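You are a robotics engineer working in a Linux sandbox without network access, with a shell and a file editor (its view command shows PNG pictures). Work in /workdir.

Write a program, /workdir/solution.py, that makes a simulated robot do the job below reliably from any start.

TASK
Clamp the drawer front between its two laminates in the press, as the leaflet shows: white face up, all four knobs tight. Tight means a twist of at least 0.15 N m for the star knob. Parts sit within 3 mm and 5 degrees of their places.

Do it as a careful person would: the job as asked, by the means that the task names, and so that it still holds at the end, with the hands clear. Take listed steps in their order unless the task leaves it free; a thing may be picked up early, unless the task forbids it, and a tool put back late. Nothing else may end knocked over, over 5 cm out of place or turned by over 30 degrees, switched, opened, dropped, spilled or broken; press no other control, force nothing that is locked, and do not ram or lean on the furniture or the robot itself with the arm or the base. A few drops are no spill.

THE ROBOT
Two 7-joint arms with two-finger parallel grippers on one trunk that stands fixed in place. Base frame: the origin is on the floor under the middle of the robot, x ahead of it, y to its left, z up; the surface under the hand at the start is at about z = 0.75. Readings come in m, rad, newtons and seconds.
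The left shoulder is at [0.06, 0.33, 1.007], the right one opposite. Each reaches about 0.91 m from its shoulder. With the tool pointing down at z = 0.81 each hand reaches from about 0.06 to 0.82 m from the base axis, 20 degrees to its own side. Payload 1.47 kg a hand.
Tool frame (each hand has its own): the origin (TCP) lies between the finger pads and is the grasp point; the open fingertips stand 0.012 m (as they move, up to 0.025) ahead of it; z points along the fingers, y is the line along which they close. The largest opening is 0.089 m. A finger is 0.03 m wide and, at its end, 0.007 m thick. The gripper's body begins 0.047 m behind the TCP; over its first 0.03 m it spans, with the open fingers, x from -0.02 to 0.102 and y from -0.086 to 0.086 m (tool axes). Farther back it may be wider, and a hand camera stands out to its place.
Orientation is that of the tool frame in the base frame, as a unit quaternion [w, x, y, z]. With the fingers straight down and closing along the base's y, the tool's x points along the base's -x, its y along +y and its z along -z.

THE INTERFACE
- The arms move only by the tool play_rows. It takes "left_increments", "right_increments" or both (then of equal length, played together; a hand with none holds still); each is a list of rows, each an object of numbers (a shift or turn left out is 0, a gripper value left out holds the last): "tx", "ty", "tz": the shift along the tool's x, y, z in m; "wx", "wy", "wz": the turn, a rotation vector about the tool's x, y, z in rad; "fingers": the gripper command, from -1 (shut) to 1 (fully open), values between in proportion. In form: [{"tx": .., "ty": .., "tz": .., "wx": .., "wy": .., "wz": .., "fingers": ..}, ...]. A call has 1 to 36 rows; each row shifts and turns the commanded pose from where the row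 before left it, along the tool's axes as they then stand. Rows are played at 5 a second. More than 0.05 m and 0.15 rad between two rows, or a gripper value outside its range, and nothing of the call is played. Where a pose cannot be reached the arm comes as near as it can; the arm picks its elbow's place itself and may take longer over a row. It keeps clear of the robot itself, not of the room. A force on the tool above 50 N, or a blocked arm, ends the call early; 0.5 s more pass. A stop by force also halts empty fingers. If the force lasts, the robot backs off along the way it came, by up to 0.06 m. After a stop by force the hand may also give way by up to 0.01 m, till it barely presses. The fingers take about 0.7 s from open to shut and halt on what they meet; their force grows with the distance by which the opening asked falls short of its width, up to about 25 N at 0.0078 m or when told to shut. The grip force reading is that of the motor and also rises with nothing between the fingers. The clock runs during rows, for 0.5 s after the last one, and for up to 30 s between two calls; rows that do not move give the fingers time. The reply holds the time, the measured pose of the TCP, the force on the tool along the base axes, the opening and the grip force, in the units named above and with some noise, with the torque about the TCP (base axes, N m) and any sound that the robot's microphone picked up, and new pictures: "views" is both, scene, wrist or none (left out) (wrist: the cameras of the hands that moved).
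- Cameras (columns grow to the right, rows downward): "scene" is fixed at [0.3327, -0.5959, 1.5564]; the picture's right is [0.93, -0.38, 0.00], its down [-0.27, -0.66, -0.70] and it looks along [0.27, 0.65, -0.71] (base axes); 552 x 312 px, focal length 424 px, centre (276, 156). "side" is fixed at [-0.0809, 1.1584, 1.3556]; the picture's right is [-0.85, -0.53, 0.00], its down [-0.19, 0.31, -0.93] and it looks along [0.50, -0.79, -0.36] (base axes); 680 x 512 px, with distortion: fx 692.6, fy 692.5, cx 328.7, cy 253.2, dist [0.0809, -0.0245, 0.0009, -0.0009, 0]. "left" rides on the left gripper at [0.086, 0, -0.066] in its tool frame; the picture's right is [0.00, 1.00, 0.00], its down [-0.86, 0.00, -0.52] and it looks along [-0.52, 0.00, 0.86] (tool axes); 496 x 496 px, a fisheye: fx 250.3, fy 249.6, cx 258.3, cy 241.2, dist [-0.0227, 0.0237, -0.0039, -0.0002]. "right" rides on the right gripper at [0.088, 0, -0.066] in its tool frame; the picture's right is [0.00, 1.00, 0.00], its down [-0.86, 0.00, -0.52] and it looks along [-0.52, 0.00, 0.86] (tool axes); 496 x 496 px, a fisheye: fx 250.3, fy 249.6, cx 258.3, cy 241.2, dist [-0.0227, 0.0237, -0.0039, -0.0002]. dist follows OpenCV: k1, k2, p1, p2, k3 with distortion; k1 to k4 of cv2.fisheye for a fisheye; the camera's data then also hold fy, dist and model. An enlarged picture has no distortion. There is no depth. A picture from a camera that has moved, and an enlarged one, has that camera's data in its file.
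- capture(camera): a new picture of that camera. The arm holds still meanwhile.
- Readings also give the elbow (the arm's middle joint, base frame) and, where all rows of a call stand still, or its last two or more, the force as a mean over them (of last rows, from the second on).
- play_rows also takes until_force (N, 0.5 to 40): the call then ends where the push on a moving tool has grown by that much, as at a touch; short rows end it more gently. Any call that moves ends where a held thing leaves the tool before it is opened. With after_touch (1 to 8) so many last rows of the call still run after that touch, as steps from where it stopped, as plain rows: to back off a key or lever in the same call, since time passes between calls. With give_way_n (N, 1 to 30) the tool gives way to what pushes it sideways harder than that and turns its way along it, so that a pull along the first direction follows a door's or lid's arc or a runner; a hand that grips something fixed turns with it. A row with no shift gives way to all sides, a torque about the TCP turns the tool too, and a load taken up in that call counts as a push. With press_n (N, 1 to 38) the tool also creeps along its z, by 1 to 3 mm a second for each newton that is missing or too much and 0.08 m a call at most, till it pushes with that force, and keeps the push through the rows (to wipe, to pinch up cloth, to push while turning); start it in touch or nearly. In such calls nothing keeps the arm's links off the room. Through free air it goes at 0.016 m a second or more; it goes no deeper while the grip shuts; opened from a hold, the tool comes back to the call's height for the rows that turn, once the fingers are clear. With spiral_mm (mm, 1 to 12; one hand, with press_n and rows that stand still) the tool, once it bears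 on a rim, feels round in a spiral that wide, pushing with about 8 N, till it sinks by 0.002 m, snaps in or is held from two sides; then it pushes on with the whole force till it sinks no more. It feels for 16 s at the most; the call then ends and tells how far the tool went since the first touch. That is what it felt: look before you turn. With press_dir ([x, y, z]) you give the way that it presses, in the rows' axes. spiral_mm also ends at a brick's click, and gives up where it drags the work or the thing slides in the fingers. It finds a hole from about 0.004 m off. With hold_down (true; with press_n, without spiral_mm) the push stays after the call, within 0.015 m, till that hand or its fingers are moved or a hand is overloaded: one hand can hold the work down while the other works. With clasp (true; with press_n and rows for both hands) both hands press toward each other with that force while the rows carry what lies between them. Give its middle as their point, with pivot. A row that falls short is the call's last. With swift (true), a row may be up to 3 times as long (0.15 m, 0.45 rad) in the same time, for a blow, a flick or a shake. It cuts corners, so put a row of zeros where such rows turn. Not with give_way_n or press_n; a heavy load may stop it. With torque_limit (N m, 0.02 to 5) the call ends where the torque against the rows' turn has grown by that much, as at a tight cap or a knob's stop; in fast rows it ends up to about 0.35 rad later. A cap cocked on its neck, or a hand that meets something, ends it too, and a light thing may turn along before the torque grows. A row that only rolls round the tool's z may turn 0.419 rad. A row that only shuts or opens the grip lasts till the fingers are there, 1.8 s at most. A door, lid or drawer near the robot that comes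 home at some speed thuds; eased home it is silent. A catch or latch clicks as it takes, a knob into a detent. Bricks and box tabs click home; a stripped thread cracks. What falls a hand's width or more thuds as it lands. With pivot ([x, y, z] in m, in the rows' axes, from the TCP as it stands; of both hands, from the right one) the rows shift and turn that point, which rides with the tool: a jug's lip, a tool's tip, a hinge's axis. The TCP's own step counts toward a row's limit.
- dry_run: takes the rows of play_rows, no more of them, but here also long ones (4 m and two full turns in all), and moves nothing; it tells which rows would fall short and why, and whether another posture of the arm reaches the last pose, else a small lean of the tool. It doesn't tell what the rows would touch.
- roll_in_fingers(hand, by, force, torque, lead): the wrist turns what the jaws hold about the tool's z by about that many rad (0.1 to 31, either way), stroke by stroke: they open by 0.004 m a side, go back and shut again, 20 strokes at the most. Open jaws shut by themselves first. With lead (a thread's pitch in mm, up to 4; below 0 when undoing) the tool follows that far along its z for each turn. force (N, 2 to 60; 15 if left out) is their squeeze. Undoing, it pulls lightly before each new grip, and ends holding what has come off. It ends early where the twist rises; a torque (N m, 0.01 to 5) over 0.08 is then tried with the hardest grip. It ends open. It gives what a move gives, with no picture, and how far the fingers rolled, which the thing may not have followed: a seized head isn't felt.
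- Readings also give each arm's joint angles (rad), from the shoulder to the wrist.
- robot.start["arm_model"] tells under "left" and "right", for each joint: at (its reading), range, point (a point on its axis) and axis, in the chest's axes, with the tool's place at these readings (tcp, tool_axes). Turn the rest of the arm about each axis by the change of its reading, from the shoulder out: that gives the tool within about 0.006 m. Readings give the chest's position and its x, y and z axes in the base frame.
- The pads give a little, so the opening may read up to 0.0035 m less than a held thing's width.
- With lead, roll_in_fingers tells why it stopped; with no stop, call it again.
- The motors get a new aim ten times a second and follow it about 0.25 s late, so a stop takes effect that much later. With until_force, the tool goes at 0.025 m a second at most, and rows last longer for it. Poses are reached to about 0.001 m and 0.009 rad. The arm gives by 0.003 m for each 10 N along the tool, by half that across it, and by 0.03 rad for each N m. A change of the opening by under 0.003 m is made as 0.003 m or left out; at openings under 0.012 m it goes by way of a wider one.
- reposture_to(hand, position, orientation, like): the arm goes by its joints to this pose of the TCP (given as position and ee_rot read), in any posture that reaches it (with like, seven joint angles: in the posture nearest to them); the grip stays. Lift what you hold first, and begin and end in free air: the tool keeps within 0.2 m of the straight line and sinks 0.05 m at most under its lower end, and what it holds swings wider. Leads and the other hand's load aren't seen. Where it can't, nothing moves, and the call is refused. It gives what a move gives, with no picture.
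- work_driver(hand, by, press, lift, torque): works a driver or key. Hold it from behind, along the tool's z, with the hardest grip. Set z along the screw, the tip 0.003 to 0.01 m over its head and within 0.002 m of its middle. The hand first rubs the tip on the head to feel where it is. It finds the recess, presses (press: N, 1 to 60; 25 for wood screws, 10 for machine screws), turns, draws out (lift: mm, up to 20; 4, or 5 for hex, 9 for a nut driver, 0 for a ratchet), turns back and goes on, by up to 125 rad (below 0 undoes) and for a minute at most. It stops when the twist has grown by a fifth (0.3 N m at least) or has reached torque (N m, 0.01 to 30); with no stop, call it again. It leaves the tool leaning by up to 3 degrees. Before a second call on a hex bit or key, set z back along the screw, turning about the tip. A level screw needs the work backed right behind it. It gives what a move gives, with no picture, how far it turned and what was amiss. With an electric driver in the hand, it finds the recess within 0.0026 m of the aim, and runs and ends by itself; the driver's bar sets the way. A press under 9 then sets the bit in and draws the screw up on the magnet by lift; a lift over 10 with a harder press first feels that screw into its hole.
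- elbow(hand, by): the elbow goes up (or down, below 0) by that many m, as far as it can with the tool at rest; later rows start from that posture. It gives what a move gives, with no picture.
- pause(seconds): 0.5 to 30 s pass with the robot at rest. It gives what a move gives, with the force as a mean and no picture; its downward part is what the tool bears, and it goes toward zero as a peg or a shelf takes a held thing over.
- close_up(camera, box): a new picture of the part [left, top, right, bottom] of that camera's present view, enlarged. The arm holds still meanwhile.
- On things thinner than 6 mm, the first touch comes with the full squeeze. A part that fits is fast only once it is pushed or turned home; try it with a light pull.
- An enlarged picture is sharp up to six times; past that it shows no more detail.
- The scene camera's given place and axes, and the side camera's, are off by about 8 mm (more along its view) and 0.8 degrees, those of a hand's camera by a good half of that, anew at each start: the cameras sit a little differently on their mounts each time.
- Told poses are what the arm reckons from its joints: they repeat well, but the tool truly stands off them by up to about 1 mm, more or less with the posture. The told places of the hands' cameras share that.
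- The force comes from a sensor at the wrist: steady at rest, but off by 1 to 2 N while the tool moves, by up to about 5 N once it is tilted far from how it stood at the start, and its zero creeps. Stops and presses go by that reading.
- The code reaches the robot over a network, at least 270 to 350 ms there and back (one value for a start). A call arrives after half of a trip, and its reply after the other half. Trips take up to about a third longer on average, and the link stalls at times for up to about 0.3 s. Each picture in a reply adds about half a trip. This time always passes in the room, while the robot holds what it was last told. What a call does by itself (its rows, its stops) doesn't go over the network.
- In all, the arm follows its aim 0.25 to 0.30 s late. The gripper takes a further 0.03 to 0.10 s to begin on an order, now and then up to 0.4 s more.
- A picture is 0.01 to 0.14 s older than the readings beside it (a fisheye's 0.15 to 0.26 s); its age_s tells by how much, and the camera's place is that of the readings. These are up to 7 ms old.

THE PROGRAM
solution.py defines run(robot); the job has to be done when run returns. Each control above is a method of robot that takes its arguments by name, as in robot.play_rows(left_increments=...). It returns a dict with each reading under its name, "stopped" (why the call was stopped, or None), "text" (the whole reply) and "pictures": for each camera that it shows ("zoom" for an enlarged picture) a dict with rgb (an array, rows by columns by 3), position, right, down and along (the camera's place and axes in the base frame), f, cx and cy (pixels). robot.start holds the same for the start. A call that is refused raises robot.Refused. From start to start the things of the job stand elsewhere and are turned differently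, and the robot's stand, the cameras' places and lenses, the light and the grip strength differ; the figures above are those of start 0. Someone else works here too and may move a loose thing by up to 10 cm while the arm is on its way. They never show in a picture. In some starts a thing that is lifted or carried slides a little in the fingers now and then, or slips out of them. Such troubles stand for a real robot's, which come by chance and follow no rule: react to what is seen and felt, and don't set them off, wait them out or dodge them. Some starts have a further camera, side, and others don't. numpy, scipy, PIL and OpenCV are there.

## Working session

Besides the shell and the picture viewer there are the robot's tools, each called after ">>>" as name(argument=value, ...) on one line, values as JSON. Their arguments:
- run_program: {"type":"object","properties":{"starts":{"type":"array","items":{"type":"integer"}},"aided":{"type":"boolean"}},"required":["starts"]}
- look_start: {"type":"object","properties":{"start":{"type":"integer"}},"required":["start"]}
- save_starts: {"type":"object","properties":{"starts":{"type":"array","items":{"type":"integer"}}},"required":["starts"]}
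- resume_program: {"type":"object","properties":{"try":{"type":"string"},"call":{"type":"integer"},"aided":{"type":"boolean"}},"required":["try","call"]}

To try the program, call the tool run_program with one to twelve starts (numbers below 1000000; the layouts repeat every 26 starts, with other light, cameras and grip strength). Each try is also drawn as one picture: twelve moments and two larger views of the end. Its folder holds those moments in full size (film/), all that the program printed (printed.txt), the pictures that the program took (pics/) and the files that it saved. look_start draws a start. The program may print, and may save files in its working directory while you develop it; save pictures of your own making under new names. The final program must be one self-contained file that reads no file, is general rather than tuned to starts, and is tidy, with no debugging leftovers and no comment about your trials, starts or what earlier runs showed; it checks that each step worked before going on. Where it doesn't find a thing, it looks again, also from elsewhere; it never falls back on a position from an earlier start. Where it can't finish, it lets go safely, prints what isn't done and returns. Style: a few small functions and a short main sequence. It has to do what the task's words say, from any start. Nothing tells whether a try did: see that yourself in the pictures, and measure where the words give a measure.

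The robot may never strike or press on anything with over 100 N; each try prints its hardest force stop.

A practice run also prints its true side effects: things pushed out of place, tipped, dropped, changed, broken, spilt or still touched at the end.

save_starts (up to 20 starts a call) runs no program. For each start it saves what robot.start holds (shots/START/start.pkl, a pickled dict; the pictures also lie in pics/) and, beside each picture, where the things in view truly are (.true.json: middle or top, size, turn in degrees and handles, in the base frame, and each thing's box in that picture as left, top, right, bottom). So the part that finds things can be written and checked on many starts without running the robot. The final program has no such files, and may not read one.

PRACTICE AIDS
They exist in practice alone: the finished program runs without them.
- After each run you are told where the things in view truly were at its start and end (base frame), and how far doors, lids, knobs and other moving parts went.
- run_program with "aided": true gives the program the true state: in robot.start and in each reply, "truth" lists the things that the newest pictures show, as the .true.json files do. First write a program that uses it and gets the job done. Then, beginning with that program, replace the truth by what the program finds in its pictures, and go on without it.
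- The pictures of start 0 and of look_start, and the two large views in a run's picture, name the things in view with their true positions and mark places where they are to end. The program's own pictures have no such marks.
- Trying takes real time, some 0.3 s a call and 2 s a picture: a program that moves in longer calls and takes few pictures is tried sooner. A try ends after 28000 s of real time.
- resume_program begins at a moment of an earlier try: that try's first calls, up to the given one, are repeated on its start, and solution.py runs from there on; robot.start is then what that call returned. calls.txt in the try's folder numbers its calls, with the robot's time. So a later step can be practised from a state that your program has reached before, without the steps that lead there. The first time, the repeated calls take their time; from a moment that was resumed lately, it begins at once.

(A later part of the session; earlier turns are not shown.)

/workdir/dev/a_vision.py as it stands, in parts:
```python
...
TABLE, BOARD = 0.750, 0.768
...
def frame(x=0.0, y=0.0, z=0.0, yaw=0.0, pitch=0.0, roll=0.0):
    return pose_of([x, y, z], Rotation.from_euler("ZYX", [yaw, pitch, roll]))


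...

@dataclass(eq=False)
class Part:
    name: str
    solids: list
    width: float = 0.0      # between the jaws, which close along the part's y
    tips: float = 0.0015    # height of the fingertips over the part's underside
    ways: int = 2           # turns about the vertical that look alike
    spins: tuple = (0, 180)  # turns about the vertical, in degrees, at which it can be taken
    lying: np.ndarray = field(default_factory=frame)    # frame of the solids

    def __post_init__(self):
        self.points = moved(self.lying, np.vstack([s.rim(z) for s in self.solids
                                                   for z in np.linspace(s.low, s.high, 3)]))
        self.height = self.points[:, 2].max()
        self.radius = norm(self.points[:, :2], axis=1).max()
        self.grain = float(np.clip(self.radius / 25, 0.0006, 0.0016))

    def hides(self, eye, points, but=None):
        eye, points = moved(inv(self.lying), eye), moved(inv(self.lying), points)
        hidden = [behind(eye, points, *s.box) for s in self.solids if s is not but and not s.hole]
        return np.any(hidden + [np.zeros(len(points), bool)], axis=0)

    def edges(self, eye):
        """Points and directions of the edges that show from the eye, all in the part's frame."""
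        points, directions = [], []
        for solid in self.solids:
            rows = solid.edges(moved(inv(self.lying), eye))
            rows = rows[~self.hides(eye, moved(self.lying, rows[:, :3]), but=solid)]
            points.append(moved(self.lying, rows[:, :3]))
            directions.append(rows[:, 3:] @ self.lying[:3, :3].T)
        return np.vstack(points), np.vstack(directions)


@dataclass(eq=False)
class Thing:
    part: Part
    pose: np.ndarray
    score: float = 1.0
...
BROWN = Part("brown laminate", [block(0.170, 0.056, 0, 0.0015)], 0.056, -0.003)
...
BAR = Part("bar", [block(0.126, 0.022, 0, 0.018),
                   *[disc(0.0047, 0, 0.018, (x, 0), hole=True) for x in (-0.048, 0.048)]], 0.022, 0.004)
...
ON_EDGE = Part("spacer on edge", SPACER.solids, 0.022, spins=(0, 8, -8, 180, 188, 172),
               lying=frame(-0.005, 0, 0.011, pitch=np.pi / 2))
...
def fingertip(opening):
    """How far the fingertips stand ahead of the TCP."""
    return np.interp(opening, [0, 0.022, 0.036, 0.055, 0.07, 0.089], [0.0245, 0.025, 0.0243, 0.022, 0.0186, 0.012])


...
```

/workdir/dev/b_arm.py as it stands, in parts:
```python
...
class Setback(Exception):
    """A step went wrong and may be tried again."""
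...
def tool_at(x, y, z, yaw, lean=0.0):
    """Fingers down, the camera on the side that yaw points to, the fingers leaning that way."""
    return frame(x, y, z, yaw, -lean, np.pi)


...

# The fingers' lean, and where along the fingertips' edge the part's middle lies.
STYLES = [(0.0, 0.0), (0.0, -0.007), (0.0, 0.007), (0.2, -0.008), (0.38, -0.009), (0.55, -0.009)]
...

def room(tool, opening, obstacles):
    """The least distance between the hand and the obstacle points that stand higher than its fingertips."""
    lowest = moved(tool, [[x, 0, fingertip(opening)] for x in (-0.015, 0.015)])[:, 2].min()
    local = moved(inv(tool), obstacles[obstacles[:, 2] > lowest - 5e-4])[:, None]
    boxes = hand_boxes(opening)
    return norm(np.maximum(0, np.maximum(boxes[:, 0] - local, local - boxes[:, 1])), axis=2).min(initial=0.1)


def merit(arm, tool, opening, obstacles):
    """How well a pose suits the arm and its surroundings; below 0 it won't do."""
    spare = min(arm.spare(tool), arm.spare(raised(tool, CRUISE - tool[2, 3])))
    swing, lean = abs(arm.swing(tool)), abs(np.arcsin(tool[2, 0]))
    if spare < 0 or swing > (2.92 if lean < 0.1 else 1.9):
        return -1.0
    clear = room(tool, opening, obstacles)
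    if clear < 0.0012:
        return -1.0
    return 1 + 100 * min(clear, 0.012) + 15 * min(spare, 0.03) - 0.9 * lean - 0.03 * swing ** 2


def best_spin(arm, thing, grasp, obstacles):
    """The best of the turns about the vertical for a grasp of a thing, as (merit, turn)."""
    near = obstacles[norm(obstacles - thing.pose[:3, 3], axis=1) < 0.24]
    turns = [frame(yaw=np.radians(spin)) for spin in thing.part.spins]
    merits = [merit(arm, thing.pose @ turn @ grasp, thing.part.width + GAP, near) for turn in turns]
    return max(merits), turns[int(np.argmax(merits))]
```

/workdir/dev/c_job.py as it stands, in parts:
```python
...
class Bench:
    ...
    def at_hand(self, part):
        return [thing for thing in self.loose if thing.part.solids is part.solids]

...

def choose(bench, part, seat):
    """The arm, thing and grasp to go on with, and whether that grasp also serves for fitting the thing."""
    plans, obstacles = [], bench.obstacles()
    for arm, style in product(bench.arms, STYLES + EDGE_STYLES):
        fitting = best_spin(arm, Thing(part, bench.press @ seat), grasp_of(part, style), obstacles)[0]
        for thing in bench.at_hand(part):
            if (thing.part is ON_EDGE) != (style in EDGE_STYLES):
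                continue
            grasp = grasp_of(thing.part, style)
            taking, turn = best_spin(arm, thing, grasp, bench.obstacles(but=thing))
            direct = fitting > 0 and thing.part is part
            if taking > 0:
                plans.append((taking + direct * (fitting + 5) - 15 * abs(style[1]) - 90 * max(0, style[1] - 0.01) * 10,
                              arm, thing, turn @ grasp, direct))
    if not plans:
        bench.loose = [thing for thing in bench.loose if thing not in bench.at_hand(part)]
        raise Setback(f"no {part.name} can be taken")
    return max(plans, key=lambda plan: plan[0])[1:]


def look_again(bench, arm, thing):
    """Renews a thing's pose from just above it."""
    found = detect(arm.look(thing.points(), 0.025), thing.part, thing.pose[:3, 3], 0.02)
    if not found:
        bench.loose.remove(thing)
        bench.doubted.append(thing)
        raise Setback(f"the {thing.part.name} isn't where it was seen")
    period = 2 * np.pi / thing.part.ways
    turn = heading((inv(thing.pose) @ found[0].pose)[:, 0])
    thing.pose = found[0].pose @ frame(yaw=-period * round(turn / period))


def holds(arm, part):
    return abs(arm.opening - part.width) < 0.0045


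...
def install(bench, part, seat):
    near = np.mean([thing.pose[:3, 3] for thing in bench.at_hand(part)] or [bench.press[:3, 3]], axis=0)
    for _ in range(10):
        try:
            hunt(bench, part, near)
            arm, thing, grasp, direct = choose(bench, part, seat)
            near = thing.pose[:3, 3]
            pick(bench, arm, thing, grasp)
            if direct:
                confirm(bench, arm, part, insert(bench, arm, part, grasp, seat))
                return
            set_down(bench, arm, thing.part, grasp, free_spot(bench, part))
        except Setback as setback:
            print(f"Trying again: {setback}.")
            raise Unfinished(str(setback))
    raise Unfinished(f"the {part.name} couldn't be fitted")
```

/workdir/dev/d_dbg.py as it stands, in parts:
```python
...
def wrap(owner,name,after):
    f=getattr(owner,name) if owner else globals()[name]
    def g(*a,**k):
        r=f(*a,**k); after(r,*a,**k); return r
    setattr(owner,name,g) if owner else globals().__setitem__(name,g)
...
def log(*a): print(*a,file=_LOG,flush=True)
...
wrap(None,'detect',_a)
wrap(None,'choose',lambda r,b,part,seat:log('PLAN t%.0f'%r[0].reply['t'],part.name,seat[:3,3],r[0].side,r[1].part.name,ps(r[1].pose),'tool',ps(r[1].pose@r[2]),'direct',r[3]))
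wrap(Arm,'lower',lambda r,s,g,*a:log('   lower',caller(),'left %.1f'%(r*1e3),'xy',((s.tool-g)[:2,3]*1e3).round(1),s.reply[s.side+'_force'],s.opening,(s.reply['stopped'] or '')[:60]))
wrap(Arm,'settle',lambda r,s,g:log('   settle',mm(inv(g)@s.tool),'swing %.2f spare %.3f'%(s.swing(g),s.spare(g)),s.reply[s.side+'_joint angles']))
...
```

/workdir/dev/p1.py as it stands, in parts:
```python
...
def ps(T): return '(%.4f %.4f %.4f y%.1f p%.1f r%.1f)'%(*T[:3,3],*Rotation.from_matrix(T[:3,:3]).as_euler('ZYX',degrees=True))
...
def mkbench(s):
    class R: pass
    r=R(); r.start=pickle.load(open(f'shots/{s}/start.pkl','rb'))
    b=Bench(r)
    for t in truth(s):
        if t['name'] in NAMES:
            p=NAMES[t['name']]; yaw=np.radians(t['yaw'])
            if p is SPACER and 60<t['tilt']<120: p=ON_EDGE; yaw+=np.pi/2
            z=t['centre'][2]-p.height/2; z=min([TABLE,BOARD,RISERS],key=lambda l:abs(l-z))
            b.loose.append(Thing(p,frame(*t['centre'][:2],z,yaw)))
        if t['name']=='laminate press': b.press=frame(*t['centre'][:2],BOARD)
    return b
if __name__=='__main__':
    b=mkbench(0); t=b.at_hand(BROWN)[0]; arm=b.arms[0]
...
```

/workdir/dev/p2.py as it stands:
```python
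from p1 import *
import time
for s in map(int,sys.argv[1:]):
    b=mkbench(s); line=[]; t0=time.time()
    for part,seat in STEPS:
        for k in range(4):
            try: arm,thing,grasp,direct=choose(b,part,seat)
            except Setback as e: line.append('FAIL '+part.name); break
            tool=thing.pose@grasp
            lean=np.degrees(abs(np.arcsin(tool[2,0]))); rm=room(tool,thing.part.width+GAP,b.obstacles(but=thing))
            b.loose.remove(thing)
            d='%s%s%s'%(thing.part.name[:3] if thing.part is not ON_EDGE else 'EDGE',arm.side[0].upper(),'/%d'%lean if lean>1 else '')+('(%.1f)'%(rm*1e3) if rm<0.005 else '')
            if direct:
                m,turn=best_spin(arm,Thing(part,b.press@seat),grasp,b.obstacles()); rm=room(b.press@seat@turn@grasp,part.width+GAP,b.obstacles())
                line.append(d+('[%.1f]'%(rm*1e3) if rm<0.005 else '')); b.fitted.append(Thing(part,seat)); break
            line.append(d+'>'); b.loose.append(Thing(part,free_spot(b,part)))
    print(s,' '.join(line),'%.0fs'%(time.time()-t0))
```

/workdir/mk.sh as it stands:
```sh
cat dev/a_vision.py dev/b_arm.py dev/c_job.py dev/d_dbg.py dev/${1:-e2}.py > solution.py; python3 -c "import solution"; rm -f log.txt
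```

```bash
cd /workdir && python3 - <<'E'
s=open('dev/b_arm.py').read()
a=s.index("# The fingers' lean, and where"); b=s.index('def room(')
s=s[:a]+'''# The fingers' lean, where along the fingertips' edge the part's middle lies, and their tilt toward one jaw.
FITTING_STYLES = [(0, 0, 0), (0, -0.007, 0), (0, 0.007, 0), (0.2, -0.008, 0), (0.38, -0.009, 0), (0.55, -0.009, 0)]
# These only serve to bring a part to where it can be taken properly.
SHIFTING_STYLES = {ON_EDGE: [(0, -0.011, 0), (0, 0.011, 0)], BAR: list(product((0, 0.3), [0], (-0.25, 0.25)))}
GAP = 0.013     # the jaws open this much wider than the part


def grasp_of(part, style):
    """The tool's pose in the frame of the part that it holds."""
    lean, offset, tilt = style
    height = part.tips + (0.015 + offset) * np.sin(lean) + 0.016 * abs(tilt)
    return frame(z=height, roll=tilt) @ tool_at(0, 0, 0, 0, lean) @ frame(-offset, 0, -fingertip(part.width))


'''+s[b:]
s=s.replace("return 1 + 100 * min(clear, 0.012) + 15 * min(spare, 0.03) - 0.9 * lean - 0.03 * swing ** 2",
"return 1 + 200 * min(clear, 0.005) + 60 * min(clear, 0.012) + 15 * min(spare, 0.02) - 1.2 * lean - 0.03 * swing ** 2")
open('dev/b_arm.py','w').write(s)
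s=open('dev/c_job.py').read()
a=s.index("def choose("); b=s.index('def look_again(')
s=s[:a]+'''@dataclass
class Plan:
    arm: Arm
    thing: Thing
    grasp: np.ndarray
    direct: bool    # whether the grasp also serves for fitting the thing
    roomy: bool
    merit: float


def plans_for(bench, thing, seat):
    part, obstacles = thing.part, bench.obstacles(but=thing)
    fitting_styles = [] if part is ON_EDGE else FITTING_STYLES
    for arm, style in product(bench.arms, fitting_styles + SHIFTING_STYLES.get(part, [])):
        grasp = grasp_of(part, style)
        taking, turn = best_spin(arm, thing, grasp, obstacles)
        if taking > 0:
            fitting = best_spin(arm, Thing(part, bench.press @ seat), grasp, obstacles)[0]
            direct = fitting > 0 and style in fitting_styles
            roomy = room(thing.pose @ turn @ grasp, part.width + GAP, obstacles) > 0.004
            yield Plan(arm, thing, turn @ grasp, direct, roomy, taking + direct * (fitting + 1) - 15 * abs(style[1]))


def choose(bench, part, seat):
    """The plan to go on with. Far things go first, as the press gets ever more in their way."""
    def rank(plan):
        far = min(norm(plan.thing.pose[:3, 3] - arm.shoulder) for arm in bench.arms)
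        return plan.roomy, plan.direct, far * plan.roomy, plan.merit

    plans = [plan for thing in bench.at_hand(part) for plan in plans_for(bench, thing, seat)]
    if not plans:
        bench.loose = [thing for thing in bench.loose if thing not in bench.at_hand(part)]
        raise Setback(f"no {part.name} can be taken")
    return max(plans, key=rank)


'''+s[b:]
s=s.replace('''            arm, thing, grasp, direct = choose(bench, part, seat)
''','''            plan = choose(bench, part, seat)
            arm, thing, grasp, direct = plan.arm, plan.thing, plan.grasp, plan.direct
''')
open('dev/c_job.py','w').write(s)
s=open('dev/d_dbg.py').read()
a=s.index("wrap(None,'choose'"); b=s.index("wrap(Arm,'lower'")
s=s[:a]+"wrap(None,'choose',lambda r,b,part,seat:log('PLAN t%.0f'%r.arm.reply['t'],part.name,seat[:3,3],r.arm.side,r.thing.part.name,ps(r.thing.pose),'tool',ps(r.thing.pose@r.grasp),'direct',r.direct,r.roomy))\n"+s[b:]
open('dev/d_dbg.py','w').write(s)
s=open('dev/p2.py').read()
s=s.replace("try: arm,thing,grasp,direct=choose(b,part,seat)","try: p=choose(b,part,seat); arm,thing,grasp,direct=p.arm,p.thing,p.grasp,p.direct")
open('dev/p2.py','w').write(s)
s=open('dev/p1.py').read()
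s=s.replace("    return b\n","    if b.press is None: b.press=frame(0.595,b.at_hand(BROWN)[0].pose[1,3]-0.16,BOARD)\n    return b\n")
open('dev/p1.py','w').write(s)
E
sh mk.sh e2; (seq 0 25 | xargs -P 2 -n 13 python3 dev/p2.py | sort -n > v/plan.txt) 2>&1 | tail -5 &
sleep 1
```

```text
(no output)
```

>>> run_program(starts=[0,6,8,13,38,50])

```text
start 0: the program ran to its end; ended at 296 s after 115 calls; force stops 0; side effects: lp core is still touched; lp face is still touched; picture: runs/014_start0/film.png
truly, at the start (base frame, m): brown backing laminate middle [0.605, 0.275, 0.779], turned 0.0 degrees; plywood drawer front middle [0.605, 0.361, 0.785], turned 0.0 degrees; white face laminate middle [0.605, 0.447, 0.779], turned 0.0 degrees; red pressing block middle [0.605, -0.045, 0.787], turned 0.0 degrees; clamping bar middle [0.63, -0.114, 0.777], turned -177.0 degrees; clamping bar middle [0.741, -0.228, 0.777], turned -92.0 degrees; steel spacer middle [0.484, -0.178, 0.773], turned -32.0 degrees; steel spacer middle [0.605, -0.169, 0.773], turned -76.0 degrees; steel spacer middle [0.57, -0.231, 0.773], turned -142.0 degrees; steel spacer middle [0.701, -0.17, 0.773], turned 70.0 degrees; star knob middle [0.725, 0.22, 0.779], turned -90.0 degrees; star knob middle [0.725, 0.15, 0.779], turned -90.0 degrees; star knob middle [0.725, 0.08, 0.779], turned -90.0 degrees; star knob middle [0.725, 0.01, 0.779], turned -90.0 degrees; laminate chip middle [0.39, -0.165, 0.751], turned -30.0 degrees; laminate press middle [0.595, 0.115, 0.823], turned -90.0 degrees
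truly, at the end (base frame, m): brown backing laminate middle [0.595, 0.115, 0.801], turned -90.0 degrees; plywood drawer front middle [0.596, 0.115, 0.809], turned -90.0 degrees; white face laminate middle [0.595, 0.115, 0.822], turned -90.0 degrees; red pressing block middle [0.605, -0.045, 0.787], turned 0.0 degrees; clamping bar middle [0.63, -0.114, 0.777], turned -177.0 degrees; clamping bar middle [0.741, -0.228, 0.777], turned -92.0 degrees; steel spacer middle [0.484, -0.178, 0.773], turned -32.0 degrees; steel spacer middle [0.605, -0.169, 0.773], turned -76.0 degrees; steel spacer middle [0.57, -0.231, 0.773], turned -142.0 degrees; steel spacer middle [0.701, -0.17, 0.773], turned 70.0 degrees; star knob middle [0.725, 0.22, 0.779], turned -90.0 degrees; star knob middle [0.725, 0.15, 0.779], turned -90.0 degrees; star knob middle [0.725, 0.08, 0.779], turned -90.0 degrees; star knob middle [0.725, 0.01, 0.779], turned -90.0 degrees; laminate press middle [0.595, 0.115, 0.823], turned -90.0 degrees; press kit board middle [0.72, 0.115, 0.764], turned -90.0 degrees
truly, parts that move: grinder pad turns from 0 (shut) to 360 (open) degrees: 0 at the start, 0 to 0 on the way, 0 at the end
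cal 6 [-3.0075  6.8075 -7.5782 -1.8309  1.2662  3.8305] (0.5962 0.1136 0.7680 y-0.1 p0.0 r0.0) 0.17
cal 6 [-2.0102  3.4377  8.8088  3.1021  2.417  -4.3462] (0.5962 0.1150 0.7680 y0.2 p0.0 r0.0) 0.23
Trying again: the white laminate doesn't go down to its seat.
UNFINISHED the white laminate doesn't go down to its seat 2
real 455

start 6: the program ran to its end; ended at 544 s after 240 calls; force stops 0; side effects: none; picture: runs/014_start6/film.png
truly, at the start (base frame, m): brown backing laminate middle [0.605, 0.275, 0.779], turned 0.0 degrees; plywood drawer front middle [0.605, 0.361, 0.785], turned 0.0 degrees; white face laminate middle [0.605, 0.447, 0.779], turned 0.0 degrees; red pressing block middle [0.605, -0.045, 0.787], turned 0.0 degrees; clamping bar middle [0.605, -0.117, 0.777], turned 0.0 degrees; clamping bar middle [0.605, -0.171, 0.777], turned 0.0 degrees; steel spacer middle [0.54, -0.27, 0.755], turned -36.0 degrees; steel spacer middle [0.739, -0.273, 0.76], turned -9.0 degrees; steel spacer middle [0.68, -0.23, 0.773], turned 111.0 degrees; steel spacer middle [0.788, -0.225, 0.773], turned -13.0 degrees; star knob middle [0.725, 0.22, 0.779], turned -90.0 degrees; star knob middle [0.725, 0.15, 0.779], turned -90.0 degrees; star knob middle [0.725, 0.08, 0.779], turned -90.0 degrees; star knob middle [0.714, 0.023, 0.779], turned 2.0 degrees; laminate chip middle [0.39, -0.165, 0.751], turned -30.0 degrees; laminate press middle [0.595, 0.115, 0.823], turned -90.0 degrees
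truly, at the end (base frame, m): brown backing laminate middle [0.595, 0.115, 0.801], turned -90.0 degrees; plywood drawer front middle [0.595, 0.115, 0.809], turned -90.0 degrees; white face laminate middle [0.595, 0.115, 0.817], turned -90.0 degrees; red pressing block middle [0.595, 0.115, 0.827], turned -90.0 degrees; clamping bar middle [0.594, 0.161, 0.845], turned 0.0 degrees; clamping bar middle [0.595, 0.069, 0.845], turned 0.0 degrees; steel spacer middle [0.54, -0.27, 0.755], turned -36.0 degrees; steel spacer middle [0.642, 0.07, 0.859], turned -95.0 degrees; steel spacer middle [0.547, 0.161, 0.859], turned 142.0 degrees; steel spacer middle [0.642, 0.16, 0.859], turned 23.0 degrees; star knob middle [0.725, 0.22, 0.779], turned -90.0 degrees; star knob middle [0.725, 0.15, 0.779], turned -90.0 degrees; star knob middle [0.725, 0.08, 0.779], turned -90.0 degrees; star knob middle [0.714, 0.023, 0.779], turned 2.0 degrees; laminate chip middle [0.39, -0.165, 0.751], turned -30.0 degrees; used sanding disc middle [0.535, 0.605, 0.851], turned -90.0 degrees
truly, parts that move: grinder pad turns from 0 (shut) to 360 (open) degrees: 0 at the start, 0 to 0 on the way, 0 at the end
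cal 6 [-1.0586  4.4922 -4.8126  0.2155  1.5797 -3.1606] (0.5950 0.1150 0.7680 y0.2 p0.0 r0.0) 0.19
cal 6 [ 3.2039  1.6358 -3.7152 -2.5381  2.7253 -3.7185] (0.5949 0.1150 0.7680 y-0.1 p0.0 r0.0) 0.16
Trying again: the spacer isn't where it was seen.
UNFINISHED the spacer isn't where it was seen 9
real 694

start 8: the program ran to its end; ended at 221 s after 70 calls; force stops 0; side effects: none; picture: runs/014_start8/film.png
truly, at the start (base frame, m): brown backing laminate middle [0.605, 0.275, 0.779], turned 0.0 degrees; plywood drawer front middle [0.605, 0.361, 0.785], turned 0.0 degrees; white face laminate middle [0.605, 0.447, 0.779], turned 0.0 degrees; red pressing block middle [0.605, -0.045, 0.787], turned 0.0 degrees; clamping bar middle [0.605, -0.117, 0.777], turned 0.0 degrees; clamping bar middle [0.605, -0.171, 0.777], turned 0.0 degrees; steel spacer middle [0.572, -0.276, 0.76], turned 178.0 degrees; steel spacer middle [0.715, -0.217, 0.773], turned 28.0 degrees; steel spacer middle [0.715, -0.156, 0.773], turned 123.0 degrees; steel spacer middle [0.654, -0.274, 0.76], turned -11.0 degrees; star knob middle [0.725, 0.22, 0.779], turned -90.0 degrees; star knob middle [0.725, 0.15, 0.779], turned -90.0 degrees; star knob middle [0.725, 0.08, 0.779], turned -90.0 degrees; star knob middle [0.725, 0.01, 0.779], turned -90.0 degrees; laminate press middle [0.595, 0.115, 0.823], turned -90.0 degrees; laminate chip middle [0.39, -0.165, 0.751], turned -30.0 degrees
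truly, at the end (base frame, m): brown backing laminate middle [0.595, 0.153, 0.819], turned -62.0 degrees; plywood drawer front middle [0.605, 0.361, 0.785], turned 0.0 degrees; white face laminate middle [0.605, 0.447, 0.779], turned 0.0 degrees; red pressing block middle [0.605, -0.045, 0.787], turned 0.0 degrees; clamping bar middle [0.605, -0.117, 0.777], turned 0.0 degrees; clamping bar middle [0.605, -0.171, 0.777], turned 0.0 degrees; steel spacer middle [0.572, -0.276, 0.76], turned 178.0 degrees; steel spacer middle [0.715, -0.217, 0.773], turned 28.0 degrees; steel spacer middle [0.715, -0.156, 0.773], turned 123.0 degrees; steel spacer middle [0.654, -0.274, 0.76], turned -11.0 degrees; star knob middle [0.725, 0.22, 0.779], turned -90.0 degrees; star knob middle [0.725, 0.15, 0.779], turned -90.0 degrees; star knob middle [0.725, 0.08, 0.779], turned -90.0 degrees; star knob middle [0.725, 0.01, 0.779], turned -90.0 degrees; laminate press middle [0.595, 0.115, 0.823], turned -90.0 degrees; press kit board middle [0.72, 0.115, 0.764], turned -90.0 degrees
truly, parts that move: grinder pad turns from 0 (shut) to 360 (open) degrees: 0 at the start, 0 to 0 on the way, 0 at the end
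cal 6 [ 3.2173  3.4796 -0.8839 -2.0703 -0.4103  6.0308] (0.5957 0.1149 0.7680 y-0.2 p0.0 r0.0) 0.24
cal 6 [ 1.5311  2.2075 -2.7806  0.7795  2.3435  0.0602] (0.5952 0.1160 0.7680 y-0.1 p0.0 r0.0) 0.31
Trying again: the left arm was stopped: stopped in row 15 (left hand): the held thing left the tool; the commanded pose is now the measured one.
UNFINISHED the left arm was stopped: stopped in row 15 (left hand): the held thing left the tool; the commanded pose is now the measured one 0
real 339

start 13: the program ran to its end; ended at 683 s after 316 calls; force stops 0; side effects: none; picture: runs/014_start13/film.png
truly, at the start (base frame, m): brown backing laminate middle [0.605, 0.275, 0.779], turned 0.0 degrees; plywood drawer front middle [0.605, 0.361, 0.785], turned 0.0 degrees; white face laminate middle [0.605, 0.447, 0.779], turned 0.0 degrees; red pressing block middle [0.605, -0.045, 0.787], turned 0.0 degrees; clamping bar middle [0.605, -0.117, 0.777], turned 0.0 degrees; clamping bar middle [0.605, -0.171, 0.777], turned 0.0 degrees; steel spacer middle [0.434, -0.267, 0.755], turned 7.0 degrees; steel spacer middle [0.736, -0.245, 0.773], turned 30.0 degrees; steel spacer middle [0.749, -0.178, 0.773], turned -64.0 degrees; steel spacer middle [0.676, -0.286, 0.755], turned -20.0 degrees; star knob middle [0.725, 0.22, 0.779], turned -90.0 degrees; star knob middle [0.725, 0.15, 0.779], turned -90.0 degrees; star knob middle [0.725, 0.08, 0.779], turned -90.0 degrees; star knob middle [0.725, 0.01, 0.779], turned -90.0 degrees; laminate press middle [0.595, 0.115, 0.823], turned -90.0 degrees; laminate chip middle [0.39, -0.165, 0.751], turned -30.0 degrees
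truly, at the end (base frame, m): brown backing laminate middle [0.595, 0.116, 0.801], turned -90.0 degrees; plywood drawer front middle [0.595, 0.114, 0.809], turned -90.0 degrees; white face laminate middle [0.595, 0.115, 0.817], turned -90.0 degrees; red pressing block middle [0.595, 0.115, 0.827], turned -90.0 degrees; clamping bar middle [0.596, 0.159, 0.845], turned 0.0 degrees; clamping bar middle [0.595, 0.07, 0.845], turned 0.0 degrees; steel spacer middle [0.547, 0.069, 0.859], turned 22.0 degrees; steel spacer middle [0.548, 0.16, 0.859], turned 65.0 degrees; steel spacer middle [0.643, 0.159, 0.859], turned -32.0 degrees; steel spacer middle [0.644, 0.07, 0.859], turned 90.0 degrees; star knob middle [0.643, 0.07, 0.881], turned -45.0 degrees; star knob middle [0.547, 0.07, 0.881], turned -45.0 degrees; star knob middle [0.547, 0.16, 0.881], turned -120.0 degrees; star knob middle [0.643, 0.16, 0.881], turned -76.0 degrees; laminate press middle [0.595, 0.115, 0.823], turned -90.0 degrees; press kit board middle [0.72, 0.115, 0.764], turned -90.0 degrees
truly, parts that move: grinder pad turns from 0 (shut) to 360 (open) degrees: 0 at the start, 0 to 0 on the way, 0 at the end
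cal 6 [ 3.1167  0.8155  2.4483  3.182  -2.1458 -2.4492] (0.5952 0.1155 0.7680 y-0.1 p0.0 r0.0) 0.20
cal 6 [-0.8219 -0.8252 -1.1305  0.1267  4.9009 -1.9031] (0.5948 0.1151 0.7680 y0.0 p0.0 r0.0) 0.20
real 960

start 38: the program ran to its end; ended at 426 s after 186 calls; force stops 0; side effects: lp spacer3 is still touched; picture: runs/014_start38/film.png
truly, at the start (base frame, m): brown backing laminate middle [0.605, 0.375, 0.779], turned 0.0 degrees; plywood drawer front middle [0.605, 0.461, 0.785], turned 0.0 degrees; white face laminate middle [0.605, 0.547, 0.779], turned 0.0 degrees; red pressing block middle [0.605, 0.055, 0.787], turned 0.0 degrees; clamping bar middle [0.605, -0.017, 0.777], turned 0.0 degrees; clamping bar middle [0.661, -0.088, 0.777], turned 6.0 degrees; steel spacer middle [0.516, -0.08, 0.773], turned 95.0 degrees; steel spacer middle [0.752, -0.068, 0.773], turned -151.0 degrees; steel spacer middle [0.621, -0.19, 0.755], turned -36.0 degrees; steel spacer middle [0.797, -0.078, 0.773], turned -44.0 degrees; star knob middle [0.725, 0.32, 0.779], turned -90.0 degrees; star knob middle [0.725, 0.25, 0.779], turned -90.0 degrees; star knob middle [0.725, 0.18, 0.779], turned -90.0 degrees; star knob middle [0.725, 0.11, 0.779], turned -90.0 degrees; laminate press middle [0.595, 0.215, 0.823], turned -90.0 degrees; laminate chip middle [0.39, -0.065, 0.751], turned -30.0 degrees
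truly, at the end (base frame, m): brown backing laminate middle [0.595, 0.215, 0.801], turned -90.0 degrees; plywood drawer front middle [0.595, 0.215, 0.809], turned -90.0 degrees; white face laminate middle [0.596, 0.215, 0.817], turned -90.0 degrees; red pressing block middle [0.596, 0.215, 0.827], turned -90.0 degrees; clamping bar middle [0.596, 0.17, 0.845], turned 0.0 degrees; clamping bar middle [0.595, 0.259, 0.845], turned 0.0 degrees; steel spacer middle [0.516, -0.08, 0.773], turned 95.0 degrees; steel spacer middle [0.752, -0.068, 0.773], turned -151.0 degrees; steel spacer middle [0.621, -0.19, 0.755], turned -36.0 degrees; steel spacer middle [0.721, 0.091, 0.918], turned -30.0 degrees; star knob middle [0.725, 0.32, 0.779], turned -90.0 degrees; star knob middle [0.725, 0.25, 0.779], turned -90.0 degrees; star knob middle [0.725, 0.18, 0.779], turned -90.0 degrees; star knob middle [0.725, 0.11, 0.779], turned -90.0 degrees; press leaflet middle [0.866, 0.215, 0.901], turned -90.0 degrees; press kit board middle [0.72, 0.215, 0.764], turned -90.0 degrees
truly, parts that move: grinder pad turns from 0 (shut) to 360 (open) degrees: 0 at the start, 0 to 0 on the way, 0 at the end
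cal 6 [-5.847   0.3403 -2.8072  4.4599  0.0124  2.253 ] (0.5951 0.2149 0.7680 y-0.1 p0.0 r0.0) 0.23
cal 6 [ 3.826   1.4508  5.4784 -5.4013 -1.6028 -2.0309] (0.5948 0.2153 0.7680 y0.0 p0.0 r0.0) 0.27
Trying again: the right arm fell short.
UNFINISHED the right arm fell short 6
real 560

start 50: the program ran to its end; ended at 389 s after 161 calls; force stops 0; side effects: lp bar1 is still touched; picture: runs/014_start50/film.png
truly, at the start (base frame, m): brown backing laminate middle [0.605, 0.375, 0.779], turned 0.0 degrees; plywood drawer front middle [0.605, 0.461, 0.785], turned 0.0 degrees; white face laminate middle [0.605, 0.547, 0.779], turned 0.0 degrees; red pressing block middle [0.605, 0.055, 0.787], turned 0.0 degrees; clamping bar middle [0.605, -0.017, 0.777], turned 0.0 degrees; clamping bar middle [0.8, -0.058, 0.777], turned 4.0 degrees; steel spacer middle [0.502, -0.181, 0.755], turned 39.0 degrees; steel spacer middle [0.75, -0.156, 0.773], turned -55.0 degrees; steel spacer middle [0.708, -0.103, 0.773], turned -135.0 degrees; steel spacer middle [0.758, -0.109, 0.773], turned 152.0 degrees; star knob middle [0.725, 0.32, 0.779], turned -90.0 degrees; star knob middle [0.725, 0.25, 0.779], turned -90.0 degrees; star knob middle [0.725, 0.18, 0.779], turned -90.0 degrees; star knob middle [0.725, 0.11, 0.779], turned -90.0 degrees; laminate press middle [0.595, 0.215, 0.823], turned -90.0 degrees; laminate chip middle [0.39, -0.065, 0.751], turned -30.0 degrees
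truly, at the end (base frame, m): brown backing laminate middle [0.595, 0.215, 0.801], turned -90.0 degrees; plywood drawer front middle [0.596, 0.214, 0.809], turned -90.0 degrees; white face laminate middle [0.595, 0.215, 0.817], turned -90.0 degrees; red pressing block middle [0.595, 0.215, 0.827], turned -90.0 degrees; clamping bar middle [0.596, 0.259, 0.845], turned 0.0 degrees; clamping bar middle [0.683, 0.072, 0.922], turned 2.0 degrees; steel spacer middle [0.502, -0.181, 0.755], turned 39.0 degrees; steel spacer middle [0.75, -0.156, 0.773], turned -55.0 degrees; steel spacer middle [0.708, -0.103, 0.773], turned -135.0 degrees; steel spacer middle [0.758, -0.109, 0.773], turned 152.0 degrees; star knob middle [0.725, 0.32, 0.779], turned -90.0 degrees; star knob middle [0.725, 0.25, 0.779], turned -90.0 degrees; star knob middle [0.725, 0.18, 0.779], turned -90.0 degrees; star knob middle [0.725, 0.11, 0.779], turned -90.0 degrees; laminate press middle [0.595, 0.215, 0.823], turned -90.0 degrees; press kit board middle [0.72, 0.215, 0.764], turned -90.0 degrees
truly, parts that move: grinder pad turns from 0 (shut) to 360 (open) degrees: 0 at the start, 0 to 0 on the way, 0 at the end
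cal 6 [-1.1152 -4.3489 -3.6567  0.728   6.7692  5.343 ] (0.5951 0.2137 0.7680 y-0.1 p0.0 r0.0) 0.27
cal 6 [ 1.8422  1.4484 -1.7174 -2.8267 -4.2288 -2.7191] (0.5950 0.2145 0.7680 y-0.2 p0.0 r0.0) 0.16
Trying again: the right arm fell short.
UNFINISHED the right arm fell short 5
real 509
```

```bash
cd /workdir && cat v/plan.txt; sed -n '/^PLAN/,$p' runs/014_start13/log.txt | grep -v "det review" | cut -c1-150 | sed 's/stopped in row.*//' | head -75
```

```text
0 broL draL whiL redL barR/11 barR spaR/21 spaR spaR/11 spaL knoL/11 knoL/11 knoL knoL/31(3.8) 6s
1 broL draL whiL redR barR barR spaR/21 spaR spaR spaR knoL/11 knoR/11 knoL knoL/31(3.8) 5s
2 broL draL whiL redL barL/11 barR spaR/21 spaR spaR/11 spaR knoL/11 knoL knoL knoL 5s
3 broL draL whiL redL barR/11 barR(4.7) spaR/21 spaR spaR/11 spaR knoL/11 knoL/11 knoL knoL 8s
4 broL draL whiL redR barR/11 barR spaR/11 spaR spaR spaR knoL/11 knoR/11 knoL knoL/31(3.8) 13s
5 broL draL whiL redL barR/21 barR spaR/21 spaR spaR/11 spaR knoL/11 knoL knoL knoL/31(3.8) 5s
6 broL draL whiL redL barL/11 barR spaR/21 spaR EDGER> spaL spaR(3.8) knoL/11 knoL/11 knoL knoL/31(3.8) 14s
7 broL draL whiL redL barL/11 barR spaR/21 spaR spaR/11 spaR knoL/11 knoL/11 knoL knoL/31(3.8) 16s
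8 broL draL whiL redL barL/11 barR spaR/21 spaR EDGER> spaL EDGER> spaR knoL/11 knoL/11 knoL knoL/31(3.8) 24s
9 broL draL whiL redL barL/11 barR spaR/21 spaR spaR/11 spaR knoL/11 knoL/11 knoL knoL/31(3.8) 23s
10 broL draL whiL redL barL barL spaL/21 spaR/21 spaL/11 spaL knoL/11 knoL knoL knoL 24s
11 broL draL whiL redL barL barR/21 spaR/31 spaR/21 spaL/21 spaR/11 knoL/11 knoL knoL knoL 28s
12 broL draL whiL redL barL/21 barL spaR/31 spaR/21 spaR/21 spaL knoL/11 knoL knoL knoL 16s
13 broL draL whiL redL barL/11 barR spaR/21 spaR spaR/11 spaR knoL/11 knoL/11 knoL knoL/31(3.8) 5s
14 broL draL whiL redR barR barR spaR/11 spaR spaR spaR knoR/11 knoR/11 knoL/11 knoL/31(3.8) 4s
15 broL draL whiL redL barL/11 barR spaR/21 spaR spaR/11 spaR knoL/11 knoL/11 knoL knoL/31(3.8) 5s
16 broL draL whiL redL barR/11 barR spaR/21 spaR spaR/11 spaR knoL/11 knoL/11 knoL knoL/31(3.8) 7s
17 broL draL whiL redR barR barR spaR/11 spaR spaR EDGER> spaR knoR/11 knoR/11 knoL/11 knoL/31(3.8) 4s
18 broL draL whiL redL barR/31 barR> barL spaL/21 spaR/11 spaL/11 spaR knoL/11 knoL/11 knoL knoL 14s
19 broL draL whiL redL barR/11 barR spaR/21 spaR/11 spaR/11 spaR knoL/11 knoL/11 knoL knoL/31(3.8) 6s
20 broL draL whiL redL barR/21 barR spaR/21 spaR spaR/11 spaR knoL/11 knoL/11 knoL knoL/31(3.8) 13s
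21 broL draL whiL redL barL barR> barL spaR/31 spaL/11 spaL EDGER> spaR knoL/11 knoL knoL knoL 25s
22 broL draL whiL redL barL barR/11 spaR/31(4.1) spaR/21 spaR/11 spaR knoL/11 knoL/21 knoL knoL 26s
23 broL draL whiL redR(4.2) barR barR spaR/11 spaR spaR spaR knoL/11 knoR/11 knoL knoL/31(3.8) 16s
24 broL draL whiL redL barL barR/31 spaL/31 spaR/21 spaR/21 spaL knoL/11 knoL knoL knoL 25s
25 broL draL whiL redL barR/31 barR spaR/21 spaR spaR/11 spaL knoL/11 knoL/11 knoL knoL 26s
PLAN t166 brown laminate [0.    0.    0.032] left brown laminate (0.6052 0.2754 0.7780 y0.0 p0.0 r0.0) tool (0.6052 0.2754 0.7968 y0.0 p0.0 r180.0) di
   !! t205 right (0.3790 -0.4981 1.0411 y-17.2 p-0.1 r179.9) 0.0888 {"right joints allow a turn about the tool's z of": [3.142, -4.189]} None
   !! t209 left (0.6057 0.2762 0.8518 y0.2 p-0.0 r-179.8) 0.0888 {"left joints allow a turn about the tool's z of": [3.84, -2.967]} None
   !! t210 left (0.6057 0.2762 0.8519 y0.2 p-0.0 r-179.8) 0.0687 {"left joints allow a turn about the tool's z of": [3.84, -2.967]} None
   det look_again v29 brown laminate ['0.76(0.6051 0.2748 0.7780 y0.0 p']
   !! t212 left (0.6051 0.2745 0.8321 y-0.3 p-0.2 r179.7) 0.0687 {"left joints allow a turn about the tool's z of": [3.84, -2.967]} None
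   settle [-0.   0.3 -0.3 -0.3  0.2  0.4] swing 0.10 spare 0.163 [-0.503, 0.518, 0.675, 1.883, -0.407, 0.878, 0.368]
   !! t216 left (0.6052 0.2743 0.7972 y0.2 p0.1 r-179.9) 0.0687 {"left joints allow a turn about the tool's z of": [3.84, -3.491]} None
   lower pick left 0.4 xy [ 0.1 -0.5] [0.1, -0.2, -0.1] 0.0687 
   !! t217 left (0.6051 0.2745 0.7972 y0.2 p0.1 r-179.9) 0.0561 {"left joints allow a turn about the tool's z of": [3.84, -3.491]} None
   !! t219 left (0.6049 0.2741 0.8167 y0.2 p0.1 r-179.9) 0.0561 {"left joints allow a turn about the tool's z of": [3.84, -2.967]} None
   !! t223 left (0.5950 0.1160 0.9125 y-90.0 p0.2 r-179.8) 0.0561 {"left joints allow a turn about the tool's z of": [2.443, -4.189]} None
   fit in_hand v30 brown laminate 0.82 [ 0.4 -0.3  0.4 -0.1  0.  -0.2] (0.5948 0.1156 0.8941 y-90.2 p0.2 r0.1)
   fit sight_press v31 press without its bed 0.71 [-0.1 -0.1 -0.2  0.  -0.  -0. ] (0.5947 0.1150 0.7678 y0.0 p-0.0 r0.0)
   !! t226 left (0.5942 0.1148 0.8575 y-90.0 p0.1 r179.8) 0.0561 {"left joints allow a turn about the tool's z of": [2.443, -4.189]} None
   !! t228 left (0.5953 0.1156 0.8489 y-89.7 p-0.2 r180.0) 0.0561 {"left joints allow a turn about the tool's z of": [2.443, -4.189]} None
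   settle [-0.2 -0.3  0.3 -0.1  0.1 -0.1] swing -1.19 spare 0.132 [-0.372, 0.707, 0.934, 1.714, -0.641, 1.056, -0.785]
   !! t231 left (0.5953 0.1157 0.8215 y-89.7 p-0.2 r180.0) 0.0561 {"left joints allow a turn about the tool's z of": [2.443, -4.189], '
   lower insert left 5.3 xy [0.3 0.3] [-0.5, -0.2, 0.3] 0.0561 
   !! t232 left (0.5954 0.1157 0.8215 y-89.7 p-0.2 r180.0) 0.0672 {"left joints allow a turn about the tool's z of": [2.443, -4.189]} None
   !! t234 left (0.5950 0.1155 0.8766 y-89.8 p-0.2 r-179.8) 0.0672 {"left joints allow a turn about the tool's z of": [2.443, -4.189]} None
   fit confirm v32 brown laminate 0.79 [0.7 0.7 0.9 0.  0.5 0.2] (0.5954 0.1143 0.8008 y-89.8 p0.5 r0.0)
PLAN t234 drawer front [0.     0.     0.0335] left drawer front (0.6050 0.3609 0.7780 y0.0 p0.0 r0.0) tool (0.6050 0.3609 0.8028 y0.0 p0.0 r180.0) dir
   !! t239 left (0.6047 0.3603 0.8577 y0.1 p-0.0 r-179.7) 0.0672 {"left joints allow a turn about the tool's z of": [3.665, -3.142]} None
   det look_again v33 drawer front ['0.84(0.6049 0.3608 0.7780 y0.0 p']
   !! t241 left (0.6055 0.3608 0.8378 y0.1 p-0.1 r179.8) 0.0672 {"left joints allow a turn about the tool's z of": [3.665, -3.142]} None
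   !! t243 left (0.6049 0.3612 0.8380 y0.1 p-0.1 r179.8) 0.0672 {"left joints allow a turn about the tool's z of": [3.665, -3.142]} None
   !! t244 left (0.6048 0.3607 0.8379 y0.1 p-0.0 r-179.7) 0.0672 {"left joints allow a turn about the tool's z of": [3.665, -3.142]} None
   settle [-0.1  0.1 -0.1  0.3  0.  -0.1] swing -0.06 spare 0.164 [-0.635, 0.492, 0.649, 1.887, -0.384, 0.888, 0.204]
   !! t247 left (0.6046 0.3611 0.8029 y-0.3 p0.0 r180.0) 0.0672 {"left joints allow a turn about the tool's z of": [3.665, -3.665]} None
   lower pick left 0.1 xy [-0.3  0.3] [-0.1, -0.1, 0.0] 0.0672 
   !! t249 left (0.6047 0.3610 0.8032 y-0.3 p-0.0 r179.9) 0.0561 {"left joints allow a turn about the tool's z of": [3.665, -3.665]} None
   !! t250 left (0.6046 0.3609 0.8232 y-0.3 p0.0 r180.0) 0.0561 {"left joints allow a turn about the tool's z of": [3.665, -3.142]} None
   !! t255 left (0.5952 0.1154 0.9186 y-89.8 p-0.3 r179.8) 0.0561 {"left joints allow a turn about the tool's z of": [2.443, -4.189]} None
   fit in_hand v34 drawer front 0.76 [-0.  -0.6  0.7  0.3  1.3  0.5] (0.5945 0.1153 0.8945 y-89.3 p0.9 r0.1)
   fit sight_press v35 press without its bed 0.68 [-0.1  0.1  0.   0.   0.   0. ] (0.5946 0.1151 0.7678 y0.0 p-0.0 r0.0)
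   !! t258 left (0.5957 0.1159 0.8632 y-90.6 p-1.2 r179.8) 0.0561 {"left joints allow a turn about the tool's z of": [2.443, -4.189]} None
   !! t259 left (0.5947 0.1155 0.8549 y-90.6 p-1.2 r179.8) 0.0561 {"left joints allow a turn about the tool's z of": [2.443, -4.189]} None
   !! t260 left (0.5960 0.1158 0.8550 y-90.6 p-1.2 r179.8) 0.0561 {"left joints allow a turn about the tool's z of": [2.443, -4.189]} None
   !! t262 left (0.5960 0.1158 0.8548 y-90.2 p-1.2 r179.8) 0.0561 {"left joints allow a turn about the tool's z of": [2.443, -4.189]} None
   settle [-0.2 -0.7  0.1  0.  -0.  -0.3] swing -1.20 spare 0.131 [-0.379, 0.695, 0.934, 1.714, -0.609, 1.051, -0.817]
   !! t265 left (0.5953 0.1148 0.8266 y-90.5 p-0.8 r179.7) 0.0561 {"left joints allow a turn about the tool's z of": [2.443, -4.887], '
   lower insert left 3.2 xy [-0.  -0.8] [-0.5, -0.2, 0.4] 0.0561 
   !! t267 left (0.5953 0.1148 0.8266 y-90.5 p-0.9 r179.8) 0.0672 {"left joints allow a turn about the tool's z of": [2.443, -4.887]} None
   !! t268 left (0.5953 0.1153 0.8816 y-90.5 p-1.3 r179.7) 0.0672 {"left joints allow a turn about the tool's z of": [2.443, -4.189]} None
   fit confirm v36 drawer front 0.88 [ 0.2  0.1  0.   0.1  0.1 -0.4] (0.5947 0.1149 0.8014 y-90.3 p0.1 r0.1)
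PLAN t268 white laminate [0.     0.     0.0485] left white laminate (0.6050 0.4471 0.7780 y0.0 p0.0 r0.0) tool (0.6050 0.4471 0.7968 y0.0 p0.0 r180.0)
   !! t274 left (0.6047 0.4466 0.8522 y0.2 p0.2 r-179.8) 0.0672 {"left joints allow a turn about the tool's z of": [3.491, -3.316]} None
   det look_again v37 white laminate ['0.88(0.6049 0.4467 0.7780 y0.1 p']
   !! t276 left (0.6049 0.4469 0.8311 y-0.2 p-0.2 r179.9) 0.0672 {"left joints allow a turn about the tool's z of": [3.491, -3.316]} None
   settle [-0.  -0.2  0.7 -0.1  0.2  0.3] swing -0.21 spare 0.153 [-0.738, 0.525, 0.597, 1.845, -0.372, 0.881, 0.031]
   !! t279 left (0.6049 0.4472 0.7971 y-0.2 p-0.2 r179.9) 0.0672 {"left joints allow a turn about the tool's z of": [3.491, -3.84]} None
   lower pick left 0.3 xy [-0.   0.5] [-0.1, -0.2, 0.0] 0.0672 
   !! t281 left (0.6049 0.4469 0.7974 y0.2 p0.3 r179.7) 0.0561 {"left joints allow a turn about the tool's z of": [3.491, -3.84]} None
   !! t282 left (0.6053 0.4467 0.8172 y0.2 p0.2 r179.8) 0.0561 {"left joints allow a turn about the tool's z of": [3.491, -3.84]} None
   !! t287 left (0.5930 0.1145 0.9098 y-90.1 p0.4 r-179.8) 0.0561 {"left joints allow a turn about the tool's z of": [2.443, -4.189]} None
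   fit in_hand v38 white laminate 0.90 [ 0.5 -0.1  0.4  0.3 -0.1 -0.2] (0.5929 0.1141 0.8915 y-90.3 p0.3 r0.6)
   fit sight_press v39 press without its bed 0.70 [-0.  -0.2 -0.   0.   0.  -0. ] (0.5945 0.1150 0.7678 y0.0 p-0.0 r0.0)
   !! t290 left (0.5951 0.1156 0.8577 y-89.8 p-0.1 r179.6) 0.0561 {"left joints allow a turn about the tool's z of": [2.443, -4.189]} None
   !! t291 left (0.5953 0.1155 0.8498 y-89.8 p-0.1 r179.6) 0.0561 {"left joints allow a turn about the tool's z of": [2.443, -4.189]} None
   !! t293 left (0.5944 0.1152 0.8487 y-89.4 p0.3 r179.5) 0.0561 {"left joints allow a turn about the tool's z of": [2.443, -4.189]} None
   !! t294 left (0.5949 0.1155 0.8491 y-89.9 p-0.0 r-179.8) 0.0561 {"left joints allow a turn about the tool's z of": [2.443, -4.189]} None
   settle [-0.1 -0.1  0.   0.5  0.1  0.2] swing -1.18 spare 0.130 [-0.358, 0.693, 0.915, 1.717, -0.625, 1.049, -0.798]
   !! t296 left (0.5955 0.1150 0.8376 y-89.9 p0.4 r179.6) 0.0561 {"left joints allow a turn about the tool's z of": [2.443, -4.189], '
   lower insert left 5.0 xy [ 0.7 -0.4] [-0.1, 0.1, 0.7] 0.0561 
   !! t298 left (0.5947 0.1155 0.8373 y-89.9 p0.4 r179.4) 0.0672 {"left joints allow a turn about the tool's z of": [2.443, -4.189]} None
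   !! t299 left (0.5942 0.1152 0.8924 y-89.9 p0.4 r179.4) 0.0669 {"left joints allow a turn about the tool's z of": [2.443, -4.189]} None
   fit confirm v40 white laminate 0.92 [-0.1  0.7  0.6 -0.   0.2  0.1] (0.5952 0.1151 0.8169 y-89.9 p0.2 r-0.0)
PLAN t299 red block [0.   0.   0.05] left red block (0.6048 -0.0454 0.7780 y0.0 p0.0 r0.0) tool (0.6048 -0.0454 0.8038 y0.0 p0.0 r180.0) direct True T
   !! t305 left (0.6050 -0.0451 0.8593 y0.2 p-0.1 r179.9) 0.0669 {"left joints allow a turn about the tool's z of": [4.014, -2.443]} None
   !! t306 left (0.6051 -0.0452 0.8596 y0.2 p-0.1 r179.9) 0.0699 {"left joints allow a turn about the tool's z of": [4.014, -2.443]} None
   det look_again v41 red block ['0.83(0.6051 -0.0454 0.7780 y0.1 ']
   !! t308 left (0.6054 -0.0446 0.8387 y0.2 p-0.1 r179.9) 0.0699 {"left joints allow a turn about the tool's z of": [4.014, -2.443]} None
   !! t310 left (0.6057 -0.0457 0.8389 y0.2 p-0.1 r179.9) 0.0699 {"left joints allow a turn about the tool's z of": [4.014, -2.443]} None
   !! t311 left (0.6049 -0.0456 0.8387 y-0.3 p0.2 r-179.9) 0.0699 {"left joints allow a turn about the tool's z of": [4.014, -2.443]} None
```

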